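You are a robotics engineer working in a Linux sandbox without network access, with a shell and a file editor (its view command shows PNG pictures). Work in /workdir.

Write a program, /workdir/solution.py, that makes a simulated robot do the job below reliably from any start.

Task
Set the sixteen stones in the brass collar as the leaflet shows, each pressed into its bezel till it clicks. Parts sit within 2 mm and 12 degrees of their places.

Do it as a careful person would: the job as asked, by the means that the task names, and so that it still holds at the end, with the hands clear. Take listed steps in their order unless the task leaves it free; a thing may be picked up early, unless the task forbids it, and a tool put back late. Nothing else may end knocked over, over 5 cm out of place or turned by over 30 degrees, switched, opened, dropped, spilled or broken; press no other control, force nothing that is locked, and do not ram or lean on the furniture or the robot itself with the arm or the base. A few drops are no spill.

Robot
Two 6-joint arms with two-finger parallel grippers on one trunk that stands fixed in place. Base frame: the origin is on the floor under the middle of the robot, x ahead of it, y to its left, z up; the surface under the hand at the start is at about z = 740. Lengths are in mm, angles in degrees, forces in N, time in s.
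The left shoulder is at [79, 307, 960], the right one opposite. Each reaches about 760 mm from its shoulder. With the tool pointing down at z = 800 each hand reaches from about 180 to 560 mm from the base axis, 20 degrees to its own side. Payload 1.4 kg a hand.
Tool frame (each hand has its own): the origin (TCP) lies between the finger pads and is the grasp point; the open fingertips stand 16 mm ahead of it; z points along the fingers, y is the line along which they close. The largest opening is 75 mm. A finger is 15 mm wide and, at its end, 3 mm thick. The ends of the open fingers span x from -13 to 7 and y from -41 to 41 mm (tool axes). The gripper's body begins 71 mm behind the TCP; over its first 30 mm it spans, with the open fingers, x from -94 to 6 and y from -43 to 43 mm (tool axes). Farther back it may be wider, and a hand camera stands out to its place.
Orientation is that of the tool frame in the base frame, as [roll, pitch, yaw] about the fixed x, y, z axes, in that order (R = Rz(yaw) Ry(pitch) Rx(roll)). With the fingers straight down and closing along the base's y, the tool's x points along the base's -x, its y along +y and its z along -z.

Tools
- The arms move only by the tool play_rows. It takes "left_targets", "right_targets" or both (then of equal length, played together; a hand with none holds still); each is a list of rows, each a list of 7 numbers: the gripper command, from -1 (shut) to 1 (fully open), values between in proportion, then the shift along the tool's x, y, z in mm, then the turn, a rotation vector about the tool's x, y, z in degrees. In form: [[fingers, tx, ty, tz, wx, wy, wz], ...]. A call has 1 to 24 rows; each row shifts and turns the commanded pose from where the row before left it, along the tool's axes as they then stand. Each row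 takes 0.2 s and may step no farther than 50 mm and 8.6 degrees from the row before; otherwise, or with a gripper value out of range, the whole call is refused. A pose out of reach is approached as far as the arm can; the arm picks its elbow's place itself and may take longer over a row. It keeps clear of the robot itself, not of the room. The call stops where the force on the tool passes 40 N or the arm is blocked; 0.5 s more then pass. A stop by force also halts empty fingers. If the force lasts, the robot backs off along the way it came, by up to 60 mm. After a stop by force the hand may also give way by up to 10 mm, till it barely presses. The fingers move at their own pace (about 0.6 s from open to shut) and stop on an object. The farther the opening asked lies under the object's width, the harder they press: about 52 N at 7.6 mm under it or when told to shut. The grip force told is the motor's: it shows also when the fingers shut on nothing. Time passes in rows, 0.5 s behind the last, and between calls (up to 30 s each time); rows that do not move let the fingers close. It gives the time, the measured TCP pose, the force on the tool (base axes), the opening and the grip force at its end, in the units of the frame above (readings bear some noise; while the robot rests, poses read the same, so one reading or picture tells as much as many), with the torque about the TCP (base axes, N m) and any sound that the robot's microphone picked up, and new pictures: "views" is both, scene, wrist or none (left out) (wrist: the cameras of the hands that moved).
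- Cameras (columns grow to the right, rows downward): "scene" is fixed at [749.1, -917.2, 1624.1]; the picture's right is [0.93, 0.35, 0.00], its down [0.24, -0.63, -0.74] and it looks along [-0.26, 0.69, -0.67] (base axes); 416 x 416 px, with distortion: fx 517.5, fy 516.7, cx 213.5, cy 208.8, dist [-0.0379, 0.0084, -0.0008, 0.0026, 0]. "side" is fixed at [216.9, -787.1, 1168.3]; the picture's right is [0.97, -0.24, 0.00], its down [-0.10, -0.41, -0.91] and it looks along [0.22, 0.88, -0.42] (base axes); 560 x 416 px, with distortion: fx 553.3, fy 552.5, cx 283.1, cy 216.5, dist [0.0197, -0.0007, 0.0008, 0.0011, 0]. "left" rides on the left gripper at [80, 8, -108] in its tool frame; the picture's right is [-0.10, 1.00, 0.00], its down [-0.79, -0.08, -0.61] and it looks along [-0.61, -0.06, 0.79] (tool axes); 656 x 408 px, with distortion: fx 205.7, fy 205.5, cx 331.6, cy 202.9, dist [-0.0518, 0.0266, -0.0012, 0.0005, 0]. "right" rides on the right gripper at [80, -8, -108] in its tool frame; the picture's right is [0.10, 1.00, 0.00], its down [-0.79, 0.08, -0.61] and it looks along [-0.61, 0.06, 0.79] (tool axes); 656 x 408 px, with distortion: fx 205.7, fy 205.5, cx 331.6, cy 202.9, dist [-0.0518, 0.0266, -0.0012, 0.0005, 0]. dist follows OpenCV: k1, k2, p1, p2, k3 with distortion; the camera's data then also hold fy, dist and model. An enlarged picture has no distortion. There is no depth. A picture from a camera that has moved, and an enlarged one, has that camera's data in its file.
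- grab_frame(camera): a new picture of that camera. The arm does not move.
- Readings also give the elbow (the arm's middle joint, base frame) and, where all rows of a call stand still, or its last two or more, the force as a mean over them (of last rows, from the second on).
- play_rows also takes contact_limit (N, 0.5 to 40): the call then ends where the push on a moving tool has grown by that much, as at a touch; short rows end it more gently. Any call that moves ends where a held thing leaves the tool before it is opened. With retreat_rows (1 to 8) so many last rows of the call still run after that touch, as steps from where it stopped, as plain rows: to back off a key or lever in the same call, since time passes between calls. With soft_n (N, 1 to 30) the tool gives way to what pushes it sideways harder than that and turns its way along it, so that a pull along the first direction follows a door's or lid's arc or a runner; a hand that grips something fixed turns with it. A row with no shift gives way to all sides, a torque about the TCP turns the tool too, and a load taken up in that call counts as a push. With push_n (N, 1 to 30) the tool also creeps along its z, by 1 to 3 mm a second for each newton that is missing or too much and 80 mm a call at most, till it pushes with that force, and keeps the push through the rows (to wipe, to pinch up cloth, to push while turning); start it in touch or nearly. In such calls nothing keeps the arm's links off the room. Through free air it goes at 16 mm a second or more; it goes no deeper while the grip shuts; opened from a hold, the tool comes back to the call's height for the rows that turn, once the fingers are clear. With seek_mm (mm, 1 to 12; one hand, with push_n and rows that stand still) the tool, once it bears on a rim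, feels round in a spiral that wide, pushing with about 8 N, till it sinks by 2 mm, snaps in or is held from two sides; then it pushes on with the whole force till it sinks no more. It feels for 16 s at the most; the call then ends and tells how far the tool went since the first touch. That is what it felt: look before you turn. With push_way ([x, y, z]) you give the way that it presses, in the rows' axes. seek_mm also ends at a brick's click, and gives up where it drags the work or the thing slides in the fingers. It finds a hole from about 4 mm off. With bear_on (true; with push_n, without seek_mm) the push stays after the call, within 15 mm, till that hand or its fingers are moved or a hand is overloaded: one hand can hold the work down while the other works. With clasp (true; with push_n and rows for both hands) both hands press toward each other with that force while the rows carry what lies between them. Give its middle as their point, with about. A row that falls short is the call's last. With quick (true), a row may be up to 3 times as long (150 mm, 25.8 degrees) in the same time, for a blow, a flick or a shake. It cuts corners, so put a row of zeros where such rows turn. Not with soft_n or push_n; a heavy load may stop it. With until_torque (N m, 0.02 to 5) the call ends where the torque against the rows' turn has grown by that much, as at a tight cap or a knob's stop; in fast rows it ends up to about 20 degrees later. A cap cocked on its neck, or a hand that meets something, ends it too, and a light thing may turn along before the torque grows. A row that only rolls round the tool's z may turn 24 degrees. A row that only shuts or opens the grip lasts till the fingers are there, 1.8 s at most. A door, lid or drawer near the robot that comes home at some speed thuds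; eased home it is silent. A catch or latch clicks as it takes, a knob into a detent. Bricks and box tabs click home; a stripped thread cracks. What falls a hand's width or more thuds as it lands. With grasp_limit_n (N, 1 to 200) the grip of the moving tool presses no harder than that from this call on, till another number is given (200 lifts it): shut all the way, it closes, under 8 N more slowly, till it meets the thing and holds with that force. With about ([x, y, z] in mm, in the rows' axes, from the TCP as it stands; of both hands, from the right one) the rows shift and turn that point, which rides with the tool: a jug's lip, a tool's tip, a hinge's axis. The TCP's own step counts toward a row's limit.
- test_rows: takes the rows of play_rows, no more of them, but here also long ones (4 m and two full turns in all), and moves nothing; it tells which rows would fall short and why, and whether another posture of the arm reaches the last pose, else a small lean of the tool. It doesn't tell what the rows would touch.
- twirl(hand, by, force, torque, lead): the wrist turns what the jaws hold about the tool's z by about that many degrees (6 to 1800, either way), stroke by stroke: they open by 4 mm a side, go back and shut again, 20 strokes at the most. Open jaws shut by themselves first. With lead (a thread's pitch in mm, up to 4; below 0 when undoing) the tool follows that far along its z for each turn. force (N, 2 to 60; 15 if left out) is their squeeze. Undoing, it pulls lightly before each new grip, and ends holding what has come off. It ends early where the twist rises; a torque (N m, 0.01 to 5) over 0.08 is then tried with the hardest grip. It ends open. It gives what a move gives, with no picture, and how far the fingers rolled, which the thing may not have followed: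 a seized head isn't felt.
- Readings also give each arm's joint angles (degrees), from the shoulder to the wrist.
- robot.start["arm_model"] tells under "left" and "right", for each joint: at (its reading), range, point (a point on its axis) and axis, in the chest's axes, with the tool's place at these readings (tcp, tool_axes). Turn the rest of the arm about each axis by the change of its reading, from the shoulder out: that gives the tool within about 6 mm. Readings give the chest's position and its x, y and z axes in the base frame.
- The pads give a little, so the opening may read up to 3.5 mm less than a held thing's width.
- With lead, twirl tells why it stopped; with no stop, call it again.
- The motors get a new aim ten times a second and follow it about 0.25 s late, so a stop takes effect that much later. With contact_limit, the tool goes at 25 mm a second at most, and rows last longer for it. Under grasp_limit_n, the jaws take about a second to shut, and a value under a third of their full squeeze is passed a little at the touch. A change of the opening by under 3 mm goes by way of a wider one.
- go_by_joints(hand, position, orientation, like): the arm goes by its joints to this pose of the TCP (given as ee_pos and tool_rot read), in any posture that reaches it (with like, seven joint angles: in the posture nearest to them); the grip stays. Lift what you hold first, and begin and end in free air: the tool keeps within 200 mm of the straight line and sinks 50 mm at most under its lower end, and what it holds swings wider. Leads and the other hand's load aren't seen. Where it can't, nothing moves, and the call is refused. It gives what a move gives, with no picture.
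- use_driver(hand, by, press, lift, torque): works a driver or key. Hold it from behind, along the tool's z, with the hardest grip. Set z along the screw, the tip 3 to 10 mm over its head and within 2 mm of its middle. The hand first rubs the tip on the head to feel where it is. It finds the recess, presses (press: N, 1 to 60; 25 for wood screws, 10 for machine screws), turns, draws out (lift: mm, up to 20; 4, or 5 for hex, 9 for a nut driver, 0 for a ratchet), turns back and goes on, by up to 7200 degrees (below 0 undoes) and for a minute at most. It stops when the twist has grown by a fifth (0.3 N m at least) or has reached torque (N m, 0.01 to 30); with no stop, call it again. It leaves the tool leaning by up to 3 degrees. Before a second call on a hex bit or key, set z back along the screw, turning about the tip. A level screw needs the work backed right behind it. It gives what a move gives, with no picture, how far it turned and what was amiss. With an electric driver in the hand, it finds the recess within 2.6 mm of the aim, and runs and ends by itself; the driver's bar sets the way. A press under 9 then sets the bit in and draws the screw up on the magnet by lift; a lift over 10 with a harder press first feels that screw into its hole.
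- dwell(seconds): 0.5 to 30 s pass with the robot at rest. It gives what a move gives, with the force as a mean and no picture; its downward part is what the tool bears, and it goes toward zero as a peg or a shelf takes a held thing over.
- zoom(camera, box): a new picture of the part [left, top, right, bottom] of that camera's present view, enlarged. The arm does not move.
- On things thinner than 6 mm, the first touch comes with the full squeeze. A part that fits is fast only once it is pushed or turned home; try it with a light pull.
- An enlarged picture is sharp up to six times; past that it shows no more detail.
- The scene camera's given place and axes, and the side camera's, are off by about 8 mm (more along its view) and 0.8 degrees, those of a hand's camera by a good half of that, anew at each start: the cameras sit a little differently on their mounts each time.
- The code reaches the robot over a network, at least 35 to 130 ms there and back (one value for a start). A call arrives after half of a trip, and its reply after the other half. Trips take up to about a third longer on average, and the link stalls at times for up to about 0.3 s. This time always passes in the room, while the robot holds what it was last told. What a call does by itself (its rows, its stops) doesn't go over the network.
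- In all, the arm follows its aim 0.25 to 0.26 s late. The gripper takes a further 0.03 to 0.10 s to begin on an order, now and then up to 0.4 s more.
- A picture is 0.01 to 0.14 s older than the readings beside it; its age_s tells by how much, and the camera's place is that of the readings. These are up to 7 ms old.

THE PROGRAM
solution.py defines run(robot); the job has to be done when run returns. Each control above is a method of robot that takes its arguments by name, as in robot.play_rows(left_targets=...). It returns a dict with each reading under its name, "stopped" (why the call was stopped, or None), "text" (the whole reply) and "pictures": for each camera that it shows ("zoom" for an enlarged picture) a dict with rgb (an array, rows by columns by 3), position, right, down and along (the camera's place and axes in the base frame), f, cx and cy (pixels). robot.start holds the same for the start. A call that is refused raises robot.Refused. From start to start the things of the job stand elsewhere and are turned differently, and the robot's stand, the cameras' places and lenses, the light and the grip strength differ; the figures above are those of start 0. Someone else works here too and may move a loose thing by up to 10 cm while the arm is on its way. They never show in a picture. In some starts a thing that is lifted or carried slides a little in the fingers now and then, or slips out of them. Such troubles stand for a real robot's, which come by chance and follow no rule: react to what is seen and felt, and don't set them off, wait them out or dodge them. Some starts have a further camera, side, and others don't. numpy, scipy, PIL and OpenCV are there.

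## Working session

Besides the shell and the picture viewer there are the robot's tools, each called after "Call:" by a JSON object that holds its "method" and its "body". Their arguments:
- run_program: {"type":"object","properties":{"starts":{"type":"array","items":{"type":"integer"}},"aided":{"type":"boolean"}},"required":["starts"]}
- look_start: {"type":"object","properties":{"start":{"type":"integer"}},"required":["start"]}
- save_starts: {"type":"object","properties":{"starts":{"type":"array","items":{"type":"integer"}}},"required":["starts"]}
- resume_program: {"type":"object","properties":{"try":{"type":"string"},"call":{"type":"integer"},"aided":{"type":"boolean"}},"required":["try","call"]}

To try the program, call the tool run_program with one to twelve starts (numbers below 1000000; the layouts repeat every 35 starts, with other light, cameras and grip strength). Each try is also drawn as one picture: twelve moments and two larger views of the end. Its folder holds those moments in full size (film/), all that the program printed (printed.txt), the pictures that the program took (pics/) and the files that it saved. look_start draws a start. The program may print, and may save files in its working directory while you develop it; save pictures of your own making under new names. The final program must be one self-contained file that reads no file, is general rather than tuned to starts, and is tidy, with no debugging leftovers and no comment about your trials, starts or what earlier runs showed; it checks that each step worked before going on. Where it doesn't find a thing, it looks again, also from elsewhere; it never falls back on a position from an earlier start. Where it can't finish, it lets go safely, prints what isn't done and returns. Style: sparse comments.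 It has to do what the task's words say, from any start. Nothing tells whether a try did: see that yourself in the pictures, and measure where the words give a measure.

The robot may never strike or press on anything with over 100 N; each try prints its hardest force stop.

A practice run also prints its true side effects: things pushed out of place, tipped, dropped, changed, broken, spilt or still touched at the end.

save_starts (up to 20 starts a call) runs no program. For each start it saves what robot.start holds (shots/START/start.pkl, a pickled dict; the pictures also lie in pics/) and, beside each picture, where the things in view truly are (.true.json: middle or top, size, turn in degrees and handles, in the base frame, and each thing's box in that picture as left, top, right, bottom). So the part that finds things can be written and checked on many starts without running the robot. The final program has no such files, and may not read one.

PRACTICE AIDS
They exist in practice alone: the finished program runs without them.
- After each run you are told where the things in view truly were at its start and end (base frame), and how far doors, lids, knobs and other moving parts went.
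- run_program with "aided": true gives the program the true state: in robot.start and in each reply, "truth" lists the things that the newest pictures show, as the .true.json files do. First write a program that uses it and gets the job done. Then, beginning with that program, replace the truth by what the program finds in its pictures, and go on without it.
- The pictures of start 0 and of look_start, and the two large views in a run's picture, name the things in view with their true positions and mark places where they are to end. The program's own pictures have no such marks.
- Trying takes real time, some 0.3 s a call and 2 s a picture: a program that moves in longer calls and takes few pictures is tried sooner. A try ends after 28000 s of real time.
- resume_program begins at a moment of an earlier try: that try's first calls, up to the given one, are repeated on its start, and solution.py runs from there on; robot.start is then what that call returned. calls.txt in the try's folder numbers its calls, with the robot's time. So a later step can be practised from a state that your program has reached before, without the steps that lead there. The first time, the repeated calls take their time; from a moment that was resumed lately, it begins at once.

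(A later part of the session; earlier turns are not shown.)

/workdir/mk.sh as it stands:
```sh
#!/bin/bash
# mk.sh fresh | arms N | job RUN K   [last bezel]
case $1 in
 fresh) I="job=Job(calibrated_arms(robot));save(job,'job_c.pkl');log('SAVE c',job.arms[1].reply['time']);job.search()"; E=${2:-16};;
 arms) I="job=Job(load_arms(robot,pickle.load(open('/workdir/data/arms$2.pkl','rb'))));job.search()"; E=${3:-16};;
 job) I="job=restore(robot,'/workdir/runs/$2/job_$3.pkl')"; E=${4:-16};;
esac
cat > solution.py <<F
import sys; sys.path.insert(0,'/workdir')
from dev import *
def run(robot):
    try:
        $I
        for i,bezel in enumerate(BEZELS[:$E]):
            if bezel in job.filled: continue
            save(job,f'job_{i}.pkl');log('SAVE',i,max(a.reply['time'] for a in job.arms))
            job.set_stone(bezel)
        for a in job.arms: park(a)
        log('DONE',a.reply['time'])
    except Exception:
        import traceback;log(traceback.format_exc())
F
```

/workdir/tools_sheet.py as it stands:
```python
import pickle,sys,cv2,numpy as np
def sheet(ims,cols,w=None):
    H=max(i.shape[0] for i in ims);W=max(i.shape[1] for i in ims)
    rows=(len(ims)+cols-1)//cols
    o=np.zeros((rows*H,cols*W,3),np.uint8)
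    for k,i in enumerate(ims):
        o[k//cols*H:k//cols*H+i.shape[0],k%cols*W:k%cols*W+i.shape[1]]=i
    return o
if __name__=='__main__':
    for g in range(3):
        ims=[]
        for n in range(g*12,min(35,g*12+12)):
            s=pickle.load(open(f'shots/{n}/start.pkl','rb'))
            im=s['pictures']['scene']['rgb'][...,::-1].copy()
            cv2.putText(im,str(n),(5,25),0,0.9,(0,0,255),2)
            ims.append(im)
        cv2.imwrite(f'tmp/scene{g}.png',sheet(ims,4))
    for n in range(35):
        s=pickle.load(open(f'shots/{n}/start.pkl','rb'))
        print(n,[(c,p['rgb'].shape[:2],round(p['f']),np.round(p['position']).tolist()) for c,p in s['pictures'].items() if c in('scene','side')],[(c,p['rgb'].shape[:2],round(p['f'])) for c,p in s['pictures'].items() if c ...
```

```bash
cd /workdir && cat src/e_plan.py dev.py; cat ed.py callno.py sh.py
```

```text
# ---------------------------------------------------------------- choosing grasps

MARGINS = (0, 1, 2, 3, 5, 7)
TILTS = (-36, -28, -18, -8, 2, 12, 22, 30, 37, 43, 49, 53, 57)
DROP = RIM + 4 - FLOOR


class Relief:
    """Heights of all that the hands must keep off, widened by each of the margins."""
    CORNER, SIZE = AREA[0] - 160, (np.ptp(AREA, axis=0) + 320).astype(int)

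    def __init__(self, solids):
        heights = np.full(self.SIZE[::-1], TABLE, np.float32)
        solids = [stacked((grid(*BOARD.T), 0)), stacked((grid(*EASEL.T), 300)), *solids]
        for solid in sorted(solids, key=lambda solid: solid[:, 2].max()):
            hull = cv2.convexHull((solid[:, :2] - self.CORNER).astype(np.float32))
            cv2.fillConvexPoly(heights, np.round(hull * 8).astype(np.int32), float(solid[:, 2].max()), shift=3)
        self.maps = np.dstack([cv2.dilate(heights, disc(2 * margin)) for margin in MARGINS])

    def heights(self, points):
        x, y = np.moveaxis(np.clip(points[..., :2] - self.CORNER + .5, 0, self.SIZE - 1).astype(int), -1, 0)
        return self.maps[y, x]

    def crowding(self, points):
        """A cost for each set of points that rises as they come near to something."""
        clear = (points[..., 2:] > self.heights(points) - .6).all(-2)
        return np.array([np.inf, 4, 2.5, 1.5, .8, .25, 0])[clear.sum(-1)]

    def screens(self, eye, rays, place):
        """Which lines of sight meet something before they come to a stone's place."""
        blocked = False
        for height in level_at(place, -3) + np.arange(2, 15, 2.0):
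            points = eye + rays * (height - eye[..., 2:]) / np.minimum(rays[..., 2:], -1e-3)
            before = ((points - place) * rays)[..., :2].sum(-1) < 0
            blocked = blocked | (before & (self.heights(points)[..., 1] > height))
        return blocked


def hand_points(narrow, wide):
    """Points of the hand and of the room that its fingers sweep between two openings."""
    depth, across, outward, sign = grid((0, 4, 8, 13, 19, 27), np.linspace(0, 1, 6), (0, .5, 1), (1, -1)).T
    width, thickness = (np.interp(depth, FINGER[:, 0], FINGER[:, i]) for i in (1, 2))
    y = sign * (narrow[:, None] / 2 * (1 - outward) + (wide[:, None] / 2 + thickness) * outward)
    fingers = np.stack(np.broadcast_arrays(-across * width, y, -depth), -1)
    rest = np.vstack([GRIPPER_BODY, CAMERA_BOX])
    return np.concatenate([fingers, np.broadcast_to(rest, (len(y), *rest.shape))], 1)


def strain(arm, hands):
    """A cost for each pose that rises toward the arm's limits."""
    ease = np.minimum(arm.ease(hands), arm.ease(raised(hands, 25)) + 1)
    return np.where(ease > 1.5, .12 * np.maximum(10 - ease, 0) + (arm.joints(hands)[..., 4] / 50) ** 2, np.inf)


def contacts(stone, across):
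    """Where jaws that close along those directions meet a stone: its wall's line, its width and the wobble."""
    wall, local = outline(stone.shape), across @ stone.pose[:3, :3]
    ways = unit(local[:, :2] + 1e-9)
    one, other = (softmax(sign * ways @ wall.T / .1, axis=1) @ wall for sign in (1, -1))
    skew = np.abs(((one - other) * ways[:, ::-1] * [1, -1]).sum(1))
    lines = np.stack([np.c_[(one + other) / 2, np.full(len(ways), z)] for z in (-4.4, -1.5, 1.4)], 1)
    return apply(stone.pose, lines), np.ptp(stone.solid() @ across.T, axis=0), .5 * skew + 8 * np.abs(local[:, 2])


class Grasps:
    """The best grasp of a stone for each heading and tilt of a hand."""

    def __init__(self, arm, stone, relief):
        first = azimuth(stone.pose[:3, 2 if 25 < tilt_of(stone.pose) < 155 else 0])
        options = grid(first + np.arange(0, 360, 15), TILTS, range(-4, 13, 2), (0, 3.5), (8, 16))
        heading, tilt, ahead, lift, slack = options.T
        rotations = pointing(heading, tilt)
        lines, width, wobble = contacts(stone, rotations[:, :, 1])
        places = lines[:, 1] - rot_about(2, heading)[:, :, 0] * ahead[:, None]
        places[:, 2] = stone.solid()[:, 2].min() + lift + FINGER[0, 1] * np.sin(np.radians(np.maximum(-tilt, 0)))
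        hands = frame(rotations, places)
        x, _, z = np.moveaxis(apply(inv(hands), lines), -1, 0)
        on_pad = np.clip(np.min([-x, -z, .73 * (FINGER[0, 1] + x - .94 * z)], 0), -1, 4.5).mean(1)
        costs = strain(arm, hands) + wobble + .04 * width + .5 * (4.5 - on_pad) + .4 * lift + .5 * (slack < 10)
        for failed in stone.failed_grasps:
            costs += 2.5 * (norm(rotvec(rotations @ failed.T), axis=1) < 25)
        costs[on_pad < 1] = np.inf
        open_ = np.isfinite(costs)
        costs[open_] += relief.crowding(apply(hands[open_], hand_points(width[open_], (width + slack)[open_])))
        rows = costs.reshape(24 * len(TILTS), -1)
        best = (rows.argmin(1) + np.arange(len(rows)) * rows.shape[1])[np.isfinite(rows.min(1))]
        self.hands, self.costs, self.tilts, self.wobble = hands[best], costs[best], tilt[best], wobble[best]
        self.widths, self.gaps, self.lifts = width[best], (width + slack)[best], lift[best]
        self.held = inv(self.hands) @ stone.pose


class Plan:
    """One grasp, and the hand's pose where it lets go."""

    def __init__(self, arm, stone, grasps, index, end, cost):
        self.arm, self.stone, self.end, self.cost = arm, stone, end, cost
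        self.held, self.gap, self.width = grasps.held[index], grasps.gaps[index], grasps.widths[index]
        self.touches, self.wobble = grasps.lifts[index] == 0, grasps.wobble[index]


def plan_setting(arm, stone, grasps, relief, seat):
    """How to take an upright stone straight to its bezel, if that can be done."""
    if tilt_of(stone.pose) > 5 or not len(grasps.costs):
        return None
    turns = frame(rot_about(2, np.arange(0, 360, SYMMETRY[stone.shape] or 15)))
    ends = (raised(seat, DROP) @ turns)[None] @ inv(grasps.held)[:, None]
    costs = np.where(grasps.wobble < 1, grasps.costs + ((grasps.tilts - 8) / 25) ** 2, np.inf)[:, None] + strain(arm, ends)
    costs += np.abs(wrapped(azimuth(ends[..., :3, 1]) - 90 - azimuth(COLLAR_MIDDLE + [120, 0, 0] - seat[:3, 3]))) / 90
    which, turn = np.nonzero(costs < costs.min() + 8)
    points = hand_points(grasps.widths[which], grasps.widths[which] + 9)
    costs = costs[which, turn] + .6 * relief.crowding(apply(raised(ends[which, turn], -1.5), points))
    if np.isfinite(costs).any():
        best = costs.argmin()
        return Plan(arm, stone, grasps, which[best], ends[which[best], turn[best]], costs[best])


def staging_spots(arm, relief):
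    """A few level, free spots that both hands can reach."""
    spots = apply(arm.world @ inv(arm.foot), grid(range(340, 461, 10), range(-140, 141, 10), [0]))
    spots[:, 2] = level_at(spots)
    around = np.vstack([np.c_[circle(24) * radius, np.zeros(24)] for radius in range(0, 50, 7)])
    taken = relief.heights(spots[:, None] + around)[..., 2] != spots[:, 2:]
    merits = np.where(taken, norm(around, axis=1), 50).min(1) - .05 * np.abs(norm(spots - arm.world[:3, 3], axis=1) - 420)
    chosen = []
    while len(chosen) < 4 and (not chosen or merits.max() > 30):
        chosen.append(spots[merits.argmax()])
        merits[norm(spots - chosen[-1], axis=1) < 50] = -99
    return chosen


def plan_put_down(arm, held, shape, relief):
    """For each hold, the cost and the hand's pose that leave a stone most upright, best turned and easy to take again."""
    heading, tilt = grid(range(0, 360, 15), TILTS[:-1]).T
    corner = FINGER[0, 1] * np.sin(np.radians(np.maximum(-tilt, 0)))
    ends = np.array([frame(pointing(heading, tilt), spot + np.outer(corner, [0, 0, 1])) for spot in staging_spots(arm, relief)])
    costs = strain(arm, ends) + relief.crowding(apply(ends, hand_points(np.array([12.0]), np.array([36.0]))[0]))
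    extremes = costs.reshape(len(ends), 24, -1)[..., [0, -2]].sum(-1)
    next_flip = np.repeat(np.minimum(extremes, 8), len(TILTS) - 1)
    usable = np.isfinite(costs.ravel())
    ends, costs, next_flip = ends.reshape(-1, 4, 4)[usable], costs.ravel()[usable], next_flip[usable]
    poses = ends[None] @ held[:, None]
    leans = tilt_of(poses)
    falls = (poses[..., 2, :3] @ BODY[shape][::5].T).min(-1) + poses[..., 2, 3] - level_at(ends[:, :3, 3])
    turns = np.abs(wrapped(azimuth(poses[..., :3, 0]), SYMMETRY[shape] or 1e-6))
    costs = costs + np.interp(leans, (0, 25, 45, 82, 95, 180), (0, 2, 10, 10, 12, 26)) + .25 * np.maximum(falls, 0)
    costs += np.where(leans < 45, turns / 25, next_flip / 2)
    return costs.min(1), ends[costs.argmin(1)]


def plan_relay(arm, stone, grasps, relief):
    """How to move a stone to a handy spot, where it can be grasped anew."""
    if not len(grasps.costs):
        return None
    costs, ends = plan_put_down(arm, grasps.held, stone.shape, relief)
    best = (costs + grasps.costs).argmin()
    return Plan(arm, stone, grasps, best, ends[best], costs[best] + grasps.costs[best])
import sys,glob,os,pickle,time
import numpy as np
np.set_printoptions(suppress=True,precision=1,linewidth=220,legacy='1.25')
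_log=[None];_stops=[];VERBOSE=False;TRUTH={};_n=[0];OFFLINE=os.getcwd().startswith('/workdir') and 'runs' not in os.getcwd() and os.environ.get('OFF')
def log(*a):
    if OFFLINE: print(*a);return
    if _log[0] is None or _log[0].closed: _log[0]=open('log.txt','a')
    if str(a[0]).startswith('  stop'):
        _stops.append(1)
        if len(_stops)>12: raise RuntimeError('stops')
    print(*a,f'#{_n[0]}' if a and str(a[0]).startswith(('PLAN','MISHAP','found','nothing')) else '',file=_log[0],flush=True)
def hear(arm):
    h=[x for x in arm.reply['text'].split('\n') if x.startswith('heard')]
    if h: log('   ',*h)
def note(r):
    if r.get('truth'): TRUTH['last']=r['truth']
def force(arm): return np.array(arm.reply[arm.side+'_contact_force'])
def draw(view,solids,edges=(),big=False):
    if OFFLINE: return
    im=np.ascontiguousarray(view.rgb[...,::-1]).copy()
    for X in solids: cv2.polylines(im,[np.round(cv2.convexHull(view.project(X).astype(np.float32))*8).astype(np.int32)],True,(0,255,0),1,cv2.LINE_AA,3)
    for q in edges: cv2.circle(im,np.round(q*8).astype(int),6,(255,0,255),-1,cv2.LINE_AA,3)
    _n[0]+=1;cv2.imwrite(f'd{_n[0]:04d}{"b" if big else ""}.jpg',im if big else im[34:-34,34:-34],[1,88])
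def origin(arm):
    W=(arm.foot@inv(arm.world))[:3,3];return np.array([round((W[0]-586)/50)*50+586,round((W[1]-6)/50)*50+6,752])
def report(tag,stone,arm,*more):
    T=[t for t in TRUTH.get('last',[]) if 'stone' in t['name']];o=()
    if T:
        t=min(T,key=lambda t:norm(np.array(t['centre'])-origin(arm)-stone.place));d=stone.place-(np.array(t['centre'])-origin(arm))
        ok=t['name'].split()[0]==stone.shape and t['name'].split()[-2]==stone.colour and abs(t['tilt']-tilt_of(stone.pose))<12
        o=('| d',d,'yaw',round(wrapped(azimuth(stone.pose[:3,0])-t['yaw']+90,SYMMETRY[stone.shape] or 1e-6),1),'' if ok else f"WRONG {t['name']} {t['tilt']}")
    log(tag,stone.shape,stone.colour,stone.place.round(),'t%d'%tilt_of(stone.pose),*more,*o)
def describe(plan):
    g=plan.stone.pose@inv(plan.held);f=lambda H:(round(azimuth(H[:3,1])-90),round(-np.degrees(np.arcsin(H[2,0]))))
    return f"{plan.stone.place.round()} {f(g)}->{f(plan.end)} held {plan.held[:3,3]} gap {plan.gap:.0f} cost {plan.cost:.1f} tilt {tilt_of(plan.stone.pose):.0f}->{tilt_of(plan.end@plan.held):.0f}"
def peek(job,arm,stone):
    v=arm.look(stone.place,100);draw(v.closeup(stone.place,44),[]);report('  lies',stone,arm,[t['tilt'] for t in TRUTH.get('last',[]) if norm(np.array(t['centre'])-origin(arm)-stone.place)<12])
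def save(job,name):
    pickle.dump((job.loose,[BEZELS.index(b) for b in job.filled],job.collar,[{k:v for k,v in a.__dict__.items() if k not in('robot','reply')} for a in job.arms],job.busy and job.arms.index(job.busy),_n[0]),open(name,'wb'))
def load_arms(robot,D):
    arms=[]
    for d in D:
        a=Arm.__new__(Arm);a.clicks=0;a.__dict__.update(d);a.robot=robot;a.reply=robot.start;arms.append(a)
    return arms
def restore(robot,path):
    loose,filled,collar,D,busy,_n[0]=pickle.load(open(path,'rb'));job=Job(load_arms(robot,D))
    job.loose,job.filled,job.collar,job.busy=loose,[BEZELS[i] for i in filled],collar,None if busy is None else job.arms[busy];return job
for _f in sorted(glob.glob('/workdir/src/*.py')): exec(compile(open(_f).read(),_f,'exec'))
def ed(path,*pairs):
    s=open('/workdir/'+path).read()
    for a,b in zip(pairs[::2],pairs[1::2]):
        if isinstance(a,tuple):
            i=s.index(a[0]);j=s.index(a[1],i) if a[1] else len(s);s=s[:i]+b+s[j:]
        else:
            assert s.count(a)==1,(s.count(a),a);s=s.replace(a,b)
    open('/workdir/'+path,'w').write(s)
import sys,re,glob
d=glob.glob('runs/'+sys.argv[1])[0];t=float(sys.argv[2])
L=[l for l in open(d+'/calls.txt') if re.search(r'(\d+\.\d+) s',l) and abs(float(re.search(r'(\d+\.\d+) s',l).group(1))-t)<float(sys.argv[3] if len(sys.argv)>3 else .6)]
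print(d,*[l[:70].strip() for l in L],sep='\n')
import sys,cv2,glob,os
from tools_sheet import sheet
d=sys.argv[1];cols=int(sys.argv[2]);sc=float(sys.argv[3])
if d=='last': d=sorted(glob.glob('runs/*'))[-1]
ims=[]
for n in sys.argv[4:]:
    for f in sorted(glob.glob(f'{d}/{n}.png')+glob.glob(f'{d}/{n}.jpg')):
        im=cv2.resize(cv2.imread(f),None,fx=sc,fy=sc,interpolation=cv2.INTER_AREA);cv2.putText(im,os.path.basename(f)[:-4],(3,14),0,.5,(0,255,0),1);ims.append(im)
cv2.imwrite('tmp/a.png',sheet(ims,cols));print(len(ims))
```

```bash
cd /workdir && cat src/b_vision.py src/bb_stones.py
```

```text
# ---------------------------------------------------------------- pictures

DETAIL = 7.0


def camera_pose(picture):
    axes = np.column_stack([picture['right'], picture['down'], picture['along']])
    return frame(Rotation.from_matrix(axes).as_matrix(), picture['position'])


class View:
    """An undistorted picture with its camera's pose and the solids that hide parts of it."""

    def __init__(self, picture, pose, screens=()):
        self.rgb, self.f, self.pose = picture['rgb'], picture['f'], pose
        self.centre = np.array([picture['cx'], picture['cy']])
        self.hidden = self.cover(screens)

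    def project(self, points, pose=None):
        pose = self.pose if pose is None else pose
        local = (points - pose[:3, 3]) @ pose[:3, :3]
        return local[..., :2] / np.maximum(local[..., 2:], 5) * self.f + self.centre

    def rays(self, pixels):
        flat = (np.asarray(pixels, float) - self.centre) / self.f
        return unit(np.concatenate([flat, np.ones_like(flat[..., :1])], -1) @ self.pose[:3, :3].T)

    def on_level(self, pixels, z):
        rays = self.rays(pixels)
        return self.pose[:3, 3] + rays * (z - self.pose[2, 3]) / np.minimum(rays[..., 2:], -1e-3)

    def scale(self, point):
        return self.f / ((point - self.pose[:3, 3]) @ self.pose[:3, 2])

    def cover(self, solids):
        mask = np.zeros(self.rgb.shape[:2], np.uint8)
        for solid in solids:
            hull = cv2.convexHull(self.project(solid).astype(np.float32))
            cv2.fillConvexPoly(mask, np.round(hull * 8).astype(np.int32), 1, shift=3)
        return mask

    def closeup(self, point, span, relief=None):
        """What the camera would show, at DETAIL pixels to the millimetre, if it faced the point."""
        along = unit(point - self.pose[:3, 3])
        right = unit(np.cross(along, [0, 1e-3, 1]))
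        size = int(span * DETAIL)
        lens = {'rgb': np.zeros((size, size, 3)), 'f': DETAIL * norm(point - self.pose[:3, 3]), 'cx': size / 2, 'cy': size / 2}
        near = View(lens, frame(np.column_stack([right, np.cross(along, right), along]), self.pose[:3, 3]))
        rays = near.rays(np.stack(np.meshgrid(range(size), range(size)), -1))
        pixels = self.project(self.pose[:3, 3] + 100 * rays)
        near.rgb, near.hidden = sample(self.rgb, pixels), sample(self.hidden, pixels, 1)
        if relief:
            near.hidden |= relief.screens(self.pose[:3, 3], rays, point)
        return near


def sample(image, pixels, outside=None):
    border = {'borderMode': cv2.BORDER_REPLICATE} if outside is None else {'borderValue': outside}
    return cv2.remap(image, pixels.astype(np.float32), None, cv2.INTER_LINEAR, **border)


def blurred(image, sigma):
    return cv2.GaussianBlur(image.astype(np.float32), (0, 0), sigma)


def disc(size):
    return cv2.getStructuringElement(cv2.MORPH_ELLIPSE, (int(size) | 1,) * 2)


def peaks(slopes, offsets):
    """Where each row of slopes is highest, between its samples, and how high."""
    rows = np.arange(len(slopes))
    best = slopes[:, 1:-1].argmax(1) + 1
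    before, top, after = (slopes[rows, best + step] for step in (-1, 0, 1))
    between = np.clip((before - after) / np.minimum(2 * (before - 2 * top + after), -1e-6), -1, 1)
    return offsets[best] + between * (offsets[1] - offsets[0]), top


def brassiness(rgb):
    smooth = blurred(rgb, .8)
    return (smooth[..., 0] - smooth[..., 2]) / (smooth[..., 0] + smooth[..., 2] + 30)


def find_collar(view, guess, spread, turns):
    """Best match of the collar's plan round a guessed pose: the score and the pose."""
    pitch, half = 1.5, 150
    axis = np.arange(-half - spread, half + spread, pitch)
    ground = np.stack([*np.meshgrid(axis, axis), np.full((len(axis),) * 2, 2.0)], -1)
    pixels = view.project(apply(guess, ground))
    plan = np.clip(sample(brassiness(view.rgb), pixels, 0), 0, .25)
    best = (-1, guess)
    for turn in turns:
        pattern = np.zeros((int(2 * half / pitch),) * 2, np.float32)
        for solid in CUPS + LINKS:
            corners = ((solid @ rot_about(2, turn).T)[:, :2] + half) / pitch
            cv2.fillConvexPoly(pattern, np.round(cv2.convexHull(corners.astype(np.float32)) * 8).astype(np.int32), 1, shift=3)
        _, score, _, corner = cv2.minMaxLoc(cv2.matchTemplate(plan, blurred(pattern, 1), cv2.TM_CCOEFF_NORMED))
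        if score > best[0]:
            best = score, guess @ frame(rot_about(2, turn), [*(np.array(corner) * pitch - spread), 0])
    return best


def align_to_collar(view, slack, stones=(), least=40):
    """Corrects the view's pose by the bezels' edges; returns their middle, or None if they don't fit."""
    brass = blurred(view.rgb, .8) @ np.float32([2, 0, -1.5]) / 400
    blocked = cv2.dilate(view.hidden | view.cover(stones), np.ones((7, 7), np.uint8)).astype(np.float32)
    start = view.pose
    if slack > 1:
        pad = int(slack * view.scale(COLLAR_MIDDLE)) + 2
        shape = view.cover(CUPS + LINKS)
        pattern = blurred(shape, 2) - blurred(shape, 10)
        seen = np.clip(brassiness(view.rgb), 0, .25)
        seen = cv2.copyMakeBorder((seen - blurred(seen, 10)) * (1 - blocked), *[pad] * 4, cv2.BORDER_CONSTANT)
        u, v = np.array(cv2.minMaxLoc(cv2.matchTemplate(seen, pattern, cv2.TM_CCORR))[3]) - pad
        middle = (np.array(view.rgb.shape[1::-1]) / 2)
        now, then = view.rays([middle + [u, v], middle])
        view.pose = nudged(view.pose, np.r_[0, 0, 0, np.degrees(np.cross(now, then))], view.pose[:3, 3])
    for reach in (10, 7, 5, 3, 3) if slack > 10 else (6, 3, 3):
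        points, pixels, normals = [], [], []
        for cup in CUPS:
            flat = view.project(cup).astype(np.float32)
            rim = cv2.convexHull(flat, returnPoints=False)[:, 0]
            along = np.roll(flat[rim], -1, 0) - np.roll(flat[rim], 1, 0) + 1e-6
            points.append(cup[rim]), pixels.append(flat[rim]), normals.append(unit(along[:, ::-1] * [1, -1]))
        points, pixels, normals = map(np.vstack, (points, pixels, normals))
        offsets = np.arange(-reach, reach + .1, .5)
        lines = pixels[:, None] + normals[:, None] * offsets[:, None]
        across = sample(brass, lines)
        found, strength = peaks(across[:, :-2] - across[:, 2:], offsets[1:-1])
        metal = sample(view.cover(CUPS + LINKS).astype(np.float32), lines[:, offsets > 2])
        good = (strength > .03) & (metal.max(1) < .5) & (sample(blocked, lines, 1).max(1) == 0)
        if good.sum() < least:
            break
        points, normals, edges = points[good], normals[good], (pixels + normals * found[:, None])[good]
        middle = points.mean(0)

        def misfit(step):
            gaps = ((view.project(points, nudged(view.pose, step, middle)) - edges) * normals).sum(1)
            return np.r_[gaps, step * [.1, .1, .1, .5, .5, .5]]

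        fit = least_squares(misfit, np.zeros(6), loss='cauchy', f_scale=reach / 6, max_nfev=12)
        view.pose = nudged(view.pose, fit.x, middle)
    else:
        view.quality = good.sum(), np.median(np.abs(fit.fun))  #D
        if np.median(np.abs(fit.fun)) < .6:
            return middle
    view.pose = start
    return None


def finger_ends(view):
    """The fingertips' outer edges on the plane of their near faces, for a view posed in the hand's frame."""
    light = blurred(view.rgb.max(2), .7)
    dark = light < (np.percentile(light, 30) + np.percentile(light, 1)) / 2
    _, labels = cv2.connectedComponents(dark.astype(np.uint8))
    widths = np.bincount(labels[-1])[1:]
    if (widths > 30).sum() < 2:
        return None
    eye, faces = view.pose[:3, 3], []
    for label in np.argsort(widths)[-2:] + 1:
        rays = view.rays(np.argwhere(labels == label)[:, ::-1])
        faces.append(eye - rays * eye[0] / rays[:, :1])
    ends = []
    for face, outer in zip(sorted(faces, key=lambda face: face[:, 1].mean()), (6, 94)):
        top = np.sort(face[:, 2])[-4:].mean()
        ends.append([0, np.percentile(face[face[:, 2] > top - 2.5, 1], outer), top])
    return np.array(ends)


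# ---------------------------------------------------------------- stones in pictures

EDGE_BIAS = 0.05


def tint(rgb, colour, scale):
    """Above 0 where a picture, at that many pixels to the millimetre, looks like such a stone."""
    red, green, blue = np.moveaxis(np.log(blurred(rgb, .6 + .1 * scale) + 12), -1, 0)
    warm, yellow = red - green, green - blue
    if colour == 'white':
        light = np.logaddexp(blue, red - 1.2)
        coarse = blurred(cv2.resize(light, None, fx=1 / scale, fy=1 / scale, interpolation=cv2.INTER_AREA), 1)
        ring = cv2.circle(np.zeros((35, 35), np.uint8), (17, 17), 17, 1)
        around = cv2.resize(cv2.erode(cv2.dilate(coarse, ring), np.ones((15, 15))), light.shape[::-1])
        return np.min([light - around - .07, .3 - yellow, yellow + .15, .22 - abs(warm)], 0)
    if colour == 'orange':
        return np.min([yellow - .64, .75 - warm, 2 * (warm - .14 - .1 * yellow)], 0)
    return {'red': warm - .4 - .3 * np.maximum(yellow, 0), 'teal': -warm - .35, 'blue': -yellow - .28}[colour]


def patches(mask, scale):
    """Centres and areas of the stone-sized patches of a mask."""
    mask = cv2.morphologyEx(mask.astype(np.uint8), cv2.MORPH_CLOSE, disc(2 * scale))
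    _, _, stats, centres = cv2.connectedComponentsWithStats(cv2.morphologyEx(mask, cv2.MORPH_OPEN, disc(6 * scale)))
    areas = stats[1:, cv2.CC_STAT_AREA] / scale ** 2
    return [(centre, area) for centre, area in zip(centres[1:], areas) if 50 < area < 1200]


def spot_stones(view):
    """Colours and rough places of what may be stones."""
    scale, found = 1.5, []
    ground = np.stack(np.meshgrid(*[np.arange(*span, 1 / scale) for span in AREA.T], [0.0]), -1)[:, :, 0]
    pixels = view.project(ground)
    plan = sample(view.rgb, pixels)
    seen = (sample(view.hidden, pixels, 1) == 0) & (unit(view.pose[:3, 3] - ground)[..., 2] > .5)
    seen &= (ground[..., :2] < EASEL[0]).any(-1) | (ground[..., :2] > EASEL[1]).any(-1)
    for colour in SHAPES:
        for centre, area in patches((tint(plan, colour, scale) > 0) & seen, scale):
            pixel = view.project(np.r_[AREA[0] + centre / scale, 0])
            place = view.on_level(pixel, HALF_HEIGHT)
            found.append((colour, place if level_at(place) == 0 else view.on_level(pixel, TABLE + HALF_HEIGHT)))
    return found


def best_loop(scores, stiffness):
    """One column for each row of a closed band, with high scores and few jumps."""
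    count, columns = len(scores), np.arange(scores.shape[1])
    jumps = stiffness * np.abs(columns[:, None] - columns) ** 1.5
    total, sources = np.zeros(len(columns)), []
    for row in np.vstack([scores[count // 2:], scores, scores[:count // 2]]):
        options = total - jumps
        sources.append(options.argmax(1))
        total = options.max(1) + row
    path = [total.argmax()]
    for source in sources[:0:-1]:
        path.append(source[path[-1]])
    return np.array(path[::-1][count - count // 2:][:count])


def hull_sides(pixels):
    corners = cv2.convexHull(pixels.astype(np.float32))[:, 0].astype(float)
    sides = np.roll(corners, -1, 0) - corners
    return corners, sides, unit(sides[:, ::-1] * [1, -1] + 1e-12)


def trace(view, colour, guess, reach):
    """Points of a stone's outline in a close-up, within reach of the hull of guessed pixels."""
    corners, sides, _ = hull_sides(guess)
    ends = np.r_[0, np.cumsum(norm(sides, axis=1))]
    steps = np.linspace(0, ends[-1], 96, endpoint=False)
    ring = np.column_stack([np.interp(steps, ends, np.r_[axis, axis[0]]) for axis in corners.T])
    normals = unit((np.roll(ring, -2, 0) - np.roll(ring, 2, 0))[:, ::-1] * [1, -1])
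    offsets = np.arange(-int(reach * DETAIL) - 2, int(reach * DETAIL) + 3.0)
    lines = ring[:, None] + normals[:, None] * offsets[:, None]
    free = sample(blurred(view.hidden, 2.5), lines, 1) < .02
    slopes = np.gradient(sample(np.log(blurred(view.rgb, .5) + 25), lines), axis=1)
    lighter = slopes.mean(2, keepdims=True)
    # A shadow's far side grows lighter, and a stone's lower wall mirrors the table.
    edges = norm(np.dstack([slopes - lighter, np.maximum(-2 * lighter, .3 * lighter)]), axis=2) * free
    inside = np.clip(sample(tint(view.rgb, colour, DETAIL), lines) / .1, -1, 1) * free
    inside = np.where(inside < 0, inside * np.interp(normals[:, 1:], (-.6, .2), (.4, .03)), inside)
    path = best_loop((np.sqrt(edges / .1) + np.cumsum(inside, 1) / DETAIL)[:, 2:-2], .12) + 2
    rows, near = np.arange(len(path))[:, None], path[:, None] + np.arange(-2, 3)
    shift, strength = peaks(edges[rows, near], np.arange(-2.0, 3))
    return (ring + normals * (offsets[path] + shift)[:, None])[free[rows, near].all(1) & (strength > .015)]


def find_outline(view, colour, place, slack, relief):
    """A close-up of the patch of that colour that is nearest to a place, and its outline."""
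    near = view.closeup(place, 2 * slack + 40)
    centres = [centre for centre, _ in patches((tint(near.rgb, colour, DETAIL) > 0) & (near.hidden == 0), DETAIL)]
    centre = min(centres, key=lambda centre: norm(centre - near.centre), default=None)
    if centre is None or norm(centre - near.centre) > slack * DETAIL:
        return None
    for _ in range(2):
        place = near.pose[:3, 3] + near.rays(centre) * norm(place - near.pose[:3, 3])
        near = view.closeup(place, 44, relief)
        edges = trace(near, colour, near.centre + circle(48) * 10.5 * DETAIL, 7)
        if len(edges) < 30:
            return None
        centre = (edges.min(0) + edges.max(0)) / 2
    edges = trace(near, colour, edges, 2)
    return (near, edges) if len(edges) >= 30 else None


def outline_gaps(view, edges, points):
    """How far edge pixels lie outside the outline of a convex solid, in millimetres."""
    corners, _, normals = hull_sides(view.project(points))
    return (edges @ normals.T - (corners * normals).sum(1)).max(1) / DETAIL + EDGE_BIAS


def fit_outlines(outlines, shape, pose, turns, shifts):
    """Fits one turn, and a shift for each outline; the rows of turns and shifts are likely steps.

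    Returns the mean pose and each outline's misfit.
    """
    def poses(amounts):
        turn = amounts[:len(turns)] @ turns
        return [nudged(pose, np.r_[part @ shifts, turn], pose[:3, 3])
                for part in amounts[len(turns):].reshape(len(outlines), -1)]

    def gaps(amounts):
        return [outline_gaps(*seen, apply(moved, BODY[shape])) for seen, moved in zip(outlines, poses(amounts))]

    def misfit(amounts):
        return np.concatenate(gaps(amounts) + [amounts * .15])

    amounts = np.zeros(len(turns) + len(shifts) * len(outlines))
    for scale in (1.0, .15):
        amounts = least_squares(misfit, amounts, lambda x: approx_fprime(x, misfit, .003), loss='cauchy',
                                f_scale=scale, max_nfev=12, ftol=1e-3).x
    return np.mean(poses(amounts), 0), np.array([.15 * np.log1p((part / .15) ** 2).mean() ** .5 for part in gaps(amounts)])


def follow(view, stone, pose, turns, shifts, reaches=(3, 1)):
    """Refits a stone that lies near a known pose; returns the pose and the misfit."""
    near, fitted = view.closeup(pose[:3, 3], 44), pose
    for reach in reaches:
        edges = trace(near, stone.colour, near.project(apply(fitted, BODY[stone.shape])), reach)
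        if len(edges) < 20:
            return pose, np.inf
        fitted, (misfit,) = fit_outlines([(near, edges)], stone.shape, pose, turns, shifts)
    draw(near, [apply(fitted, BODY[stone.shape])], edges)  #D
    return fitted, misfit


def orientations(shape):
    tilts = [(tilt, way) for tilt in range(0, 181, 15)
             for way in np.linspace(0, 360, int(24 * np.sin(np.radians(tilt))) + 1, endpoint=False)]
    tilt, way, spin = np.array([(*lean, spin) for lean in tilts for spin in range(0, SYMMETRY[shape] or 1, 15)]).T
    return rot_about(2, way) @ rot_about(1, tilt) @ rot_about(2, spin)


def rough_misfits(view, edges, shape, rotations, place):
    """Compares the outline's extent in all directions with that of the stone, turned in those ways."""
    ways = circle(24)
    broken = np.maximum(*(norm(edges - np.roll(edges, step, 0), axis=1) for step in (1, -1))) > 3 * DETAIL
    whole = ~broken[(edges @ ways.T).argmax(0)]
    ways = ways[whole] if whole.sum() > 6 else ways
    seen = (edges @ ways.T).max(0) / view.scale(place)
    extents = (BODY[shape][::2] @ (np.swapaxes(rotations, 1, 2) @ view.pose[:3, :2] @ ways.T)).max(1)
    return np.abs((extents - seen) @ (np.eye(len(ways)) - ways @ np.linalg.pinv(ways))).mean(1)


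def meeting_point(outlines):
    """Where the lines of sight to the outlines' middles come nearest to each other."""
    weights, sums = 0, 0
    for view, edges in outlines:
        ray = view.rays((edges.min(0) + edges.max(0)) / 2)
        across = np.eye(3) - .98 * np.outer(ray, ray)
        weights, sums = weights + across, sums + across @ (view.pose[:3, 3] + ray * view.f / DETAIL)
    return np.linalg.solve(weights, sums)


def identify(outlines, colour):
    """The stone that best explains the outlines, or None, and its lead over any other reading."""
    place, results = meeting_point(outlines), []
    for shape in SHAPES[colour]:
        rotations = orientations(shape)
        costs = np.mean([rough_misfits(*seen, shape, rotations, place) for seen in outlines], 0)
        for _ in range(5):
            best = rotations[costs.argmin()]
            if costs.min() < 1.2:
                pose, misfits = fit_outlines(outlines, shape, frame(best, place), np.eye(3) * 15, np.eye(3) * 4)
                results.append((np.log(misfits).sum() + .1 * (tilt_of(pose) > 10), shape, pose, misfits))
            costs[rotations[:, :, 2] @ best[:, 2] > .8] = 99
    if not results:
        return None, 0
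    cost, shape, pose, misfits = min(results, key=lambda result: result[0])
    rivals = [other[0] for other in results if other[1] != shape or other[2][:3, 2] @ pose[:3, 2] < .8]
    log('   id', shape, round(tilt_of(pose)), misfits * 100, round(min(rivals, default=cost + 1) - cost, 2)) if VERBOSE else 0  #D
    if np.sort(misfits)[len(misfits) // 2] > .15:
        return None, 0
    return Stone(colour, shape, pose), min(rivals, default=cost + 1) - cost


class Stone:
    def __init__(self, colour, shape, pose):
        self.colour, self.shape, self.pose = colour, shape, pose
        self.failed_grasps = []
        if tilt_of(pose) < 10:
            self.pose = flattened(pose)

    @property
    def place(self):
        return self.pose[:3, 3]

    def solid(self):
        return apply(self.pose, BODY[self.shape])

    def settle(self):
        """Takes the arm's errors out of the pose: a stone off the collar rests on the table or the board."""
        bottom = self.solid()[:, 2].min()
        if on_collar(self.place) and bottom > 1.5:
            return
        edge = np.minimum(self.place[:2] - BOARD[0], BOARD[1] - self.place[:2])
        level = 0 if edge.min() > 6 or (edge.min() > -6 and bottom > TABLE / 2) else TABLE
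        self.pose = raised(self.pose, level - bottom)
        outward = np.eye(3)[edge.argmin()] * np.sign(self.place - [*BOARD.mean(0), 0])
        for _ in range(12):
            if (self.solid()[:, 2] < level_at(self.solid()) - 1).any():
                self.pose = frame(position=outward * .5) @ self.pose
```

```bash
cd /workdir && ./mk.sh arms 1 6 && cat solution.py
```

```text
import sys; sys.path.insert(0,'/workdir')
from dev import *
def run(robot):
    try:
        job=Job(load_arms(robot,pickle.load(open('/workdir/data/arms1.pkl','rb'))));job.search()
        for i,bezel in enumerate(BEZELS[:6]):
            if bezel in job.filled: continue
            save(job,f'job_{i}.pkl');log('SAVE',i,max(a.reply['time'] for a in job.arms))
            job.set_stone(bezel)
        for a in job.arms: park(a)
        log('DONE',a.reply['time'])
    except Exception:
        import traceback;log(traceback.format_exc())
```

Call:
{"method": "resume_program", "body": {"try": "022_start1", "call": 68, "aided": true}}

```text
start 1: the program ran to its end; ended at 1245 s after 585 calls; force stops 0; side effects: none; picture: runs/025_start1/film.png
truly, at the start (base frame, mm): small round red stone middle [465.0, 492.0, 746.0], turned 71.0 degrees; square blue stone middle [402.0, 67.0, 746.0], turned 8.0 degrees; small round white stone middle [353.0, 435.0, 746.0], turned 25.0 degrees; large round red stone middle [532.0, -60.0, 758.0], turned 6.0 degrees; small round white stone middle [506.0, 508.0, 746.0], turned 58.0 degrees; square blue stone middle [308.0, 35.0, 746.0], turned 28.0 degrees; small round red stone middle [628.0, 351.0, 758.0], turned 34.0 degrees; small round teal stone middle [626.0, 408.0, 758.0], turned 110.0 degrees; oval orange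 stone middle [574.0, 354.0, 758.0], turned 41.0 degrees; large round teal stone middle [513.0, -124.0, 758.0], turned 14.0 degrees; oval blue stone middle [605.0, -29.0, 758.0], turned -88.0 degrees; teardrop teal stone middle [392.0, 409.0, 746.0], turned -177.0 degrees; oval blue stone middle [411.0, -174.0, 746.0], turned -84.0 degrees; large round teal stone middle [365.0, 367.0, 746.0], turned 168.0 degrees; oval orange stone middle [441.0, -60.0, 758.0], turned 57.0 degrees; small round teal stone middle [713.0, -153.0, 746.0], turned -22.0 degrees
truly, at the end (base frame, mm): small round red stone middle [465.0, 492.0, 746.0], turned 71.0 degrees; square blue stone middle [402.0, 67.0, 746.0], turned 8.0 degrees; small round white stone middle [516.0, 189.0, 760.0], turned -117.0 degrees; large round red stone middle [508.0, 155.0, 760.0], turned -58.0 degrees; small round white stone middle [516.0, 121.0, 760.0], turned -60.0 degrees; square blue stone middle [308.0, 35.0, 746.0], turned 28.0 degrees; small round red stone middle [628.0, 351.0, 758.0], turned 34.0 degrees; small round teal stone middle [626.0, 408.0, 758.0], turned 110.0 degrees; oval orange stone middle [574.0, 354.0, 758.0], turned 41.0 degrees; large round teal stone middle [513.0, -124.0, 758.0], turned 14.0 degrees; oval blue stone middle [479.0, 190.0, 760.0], turned -89.0 degrees; teardrop teal stone middle [470.0, 155.0, 760.0], turned -92.0 degrees; oval blue stone middle [479.0, 121.0, 760.0], turned -88.0 degrees; large round teal stone middle [365.0, 367.0, 746.0], turned 168.0 degrees; oval orange stone middle [441.0, -60.0, 758.0], turned 57.0 degrees; small round teal stone middle [713.0, -153.0, 746.0], turned -22.0 degrees
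```

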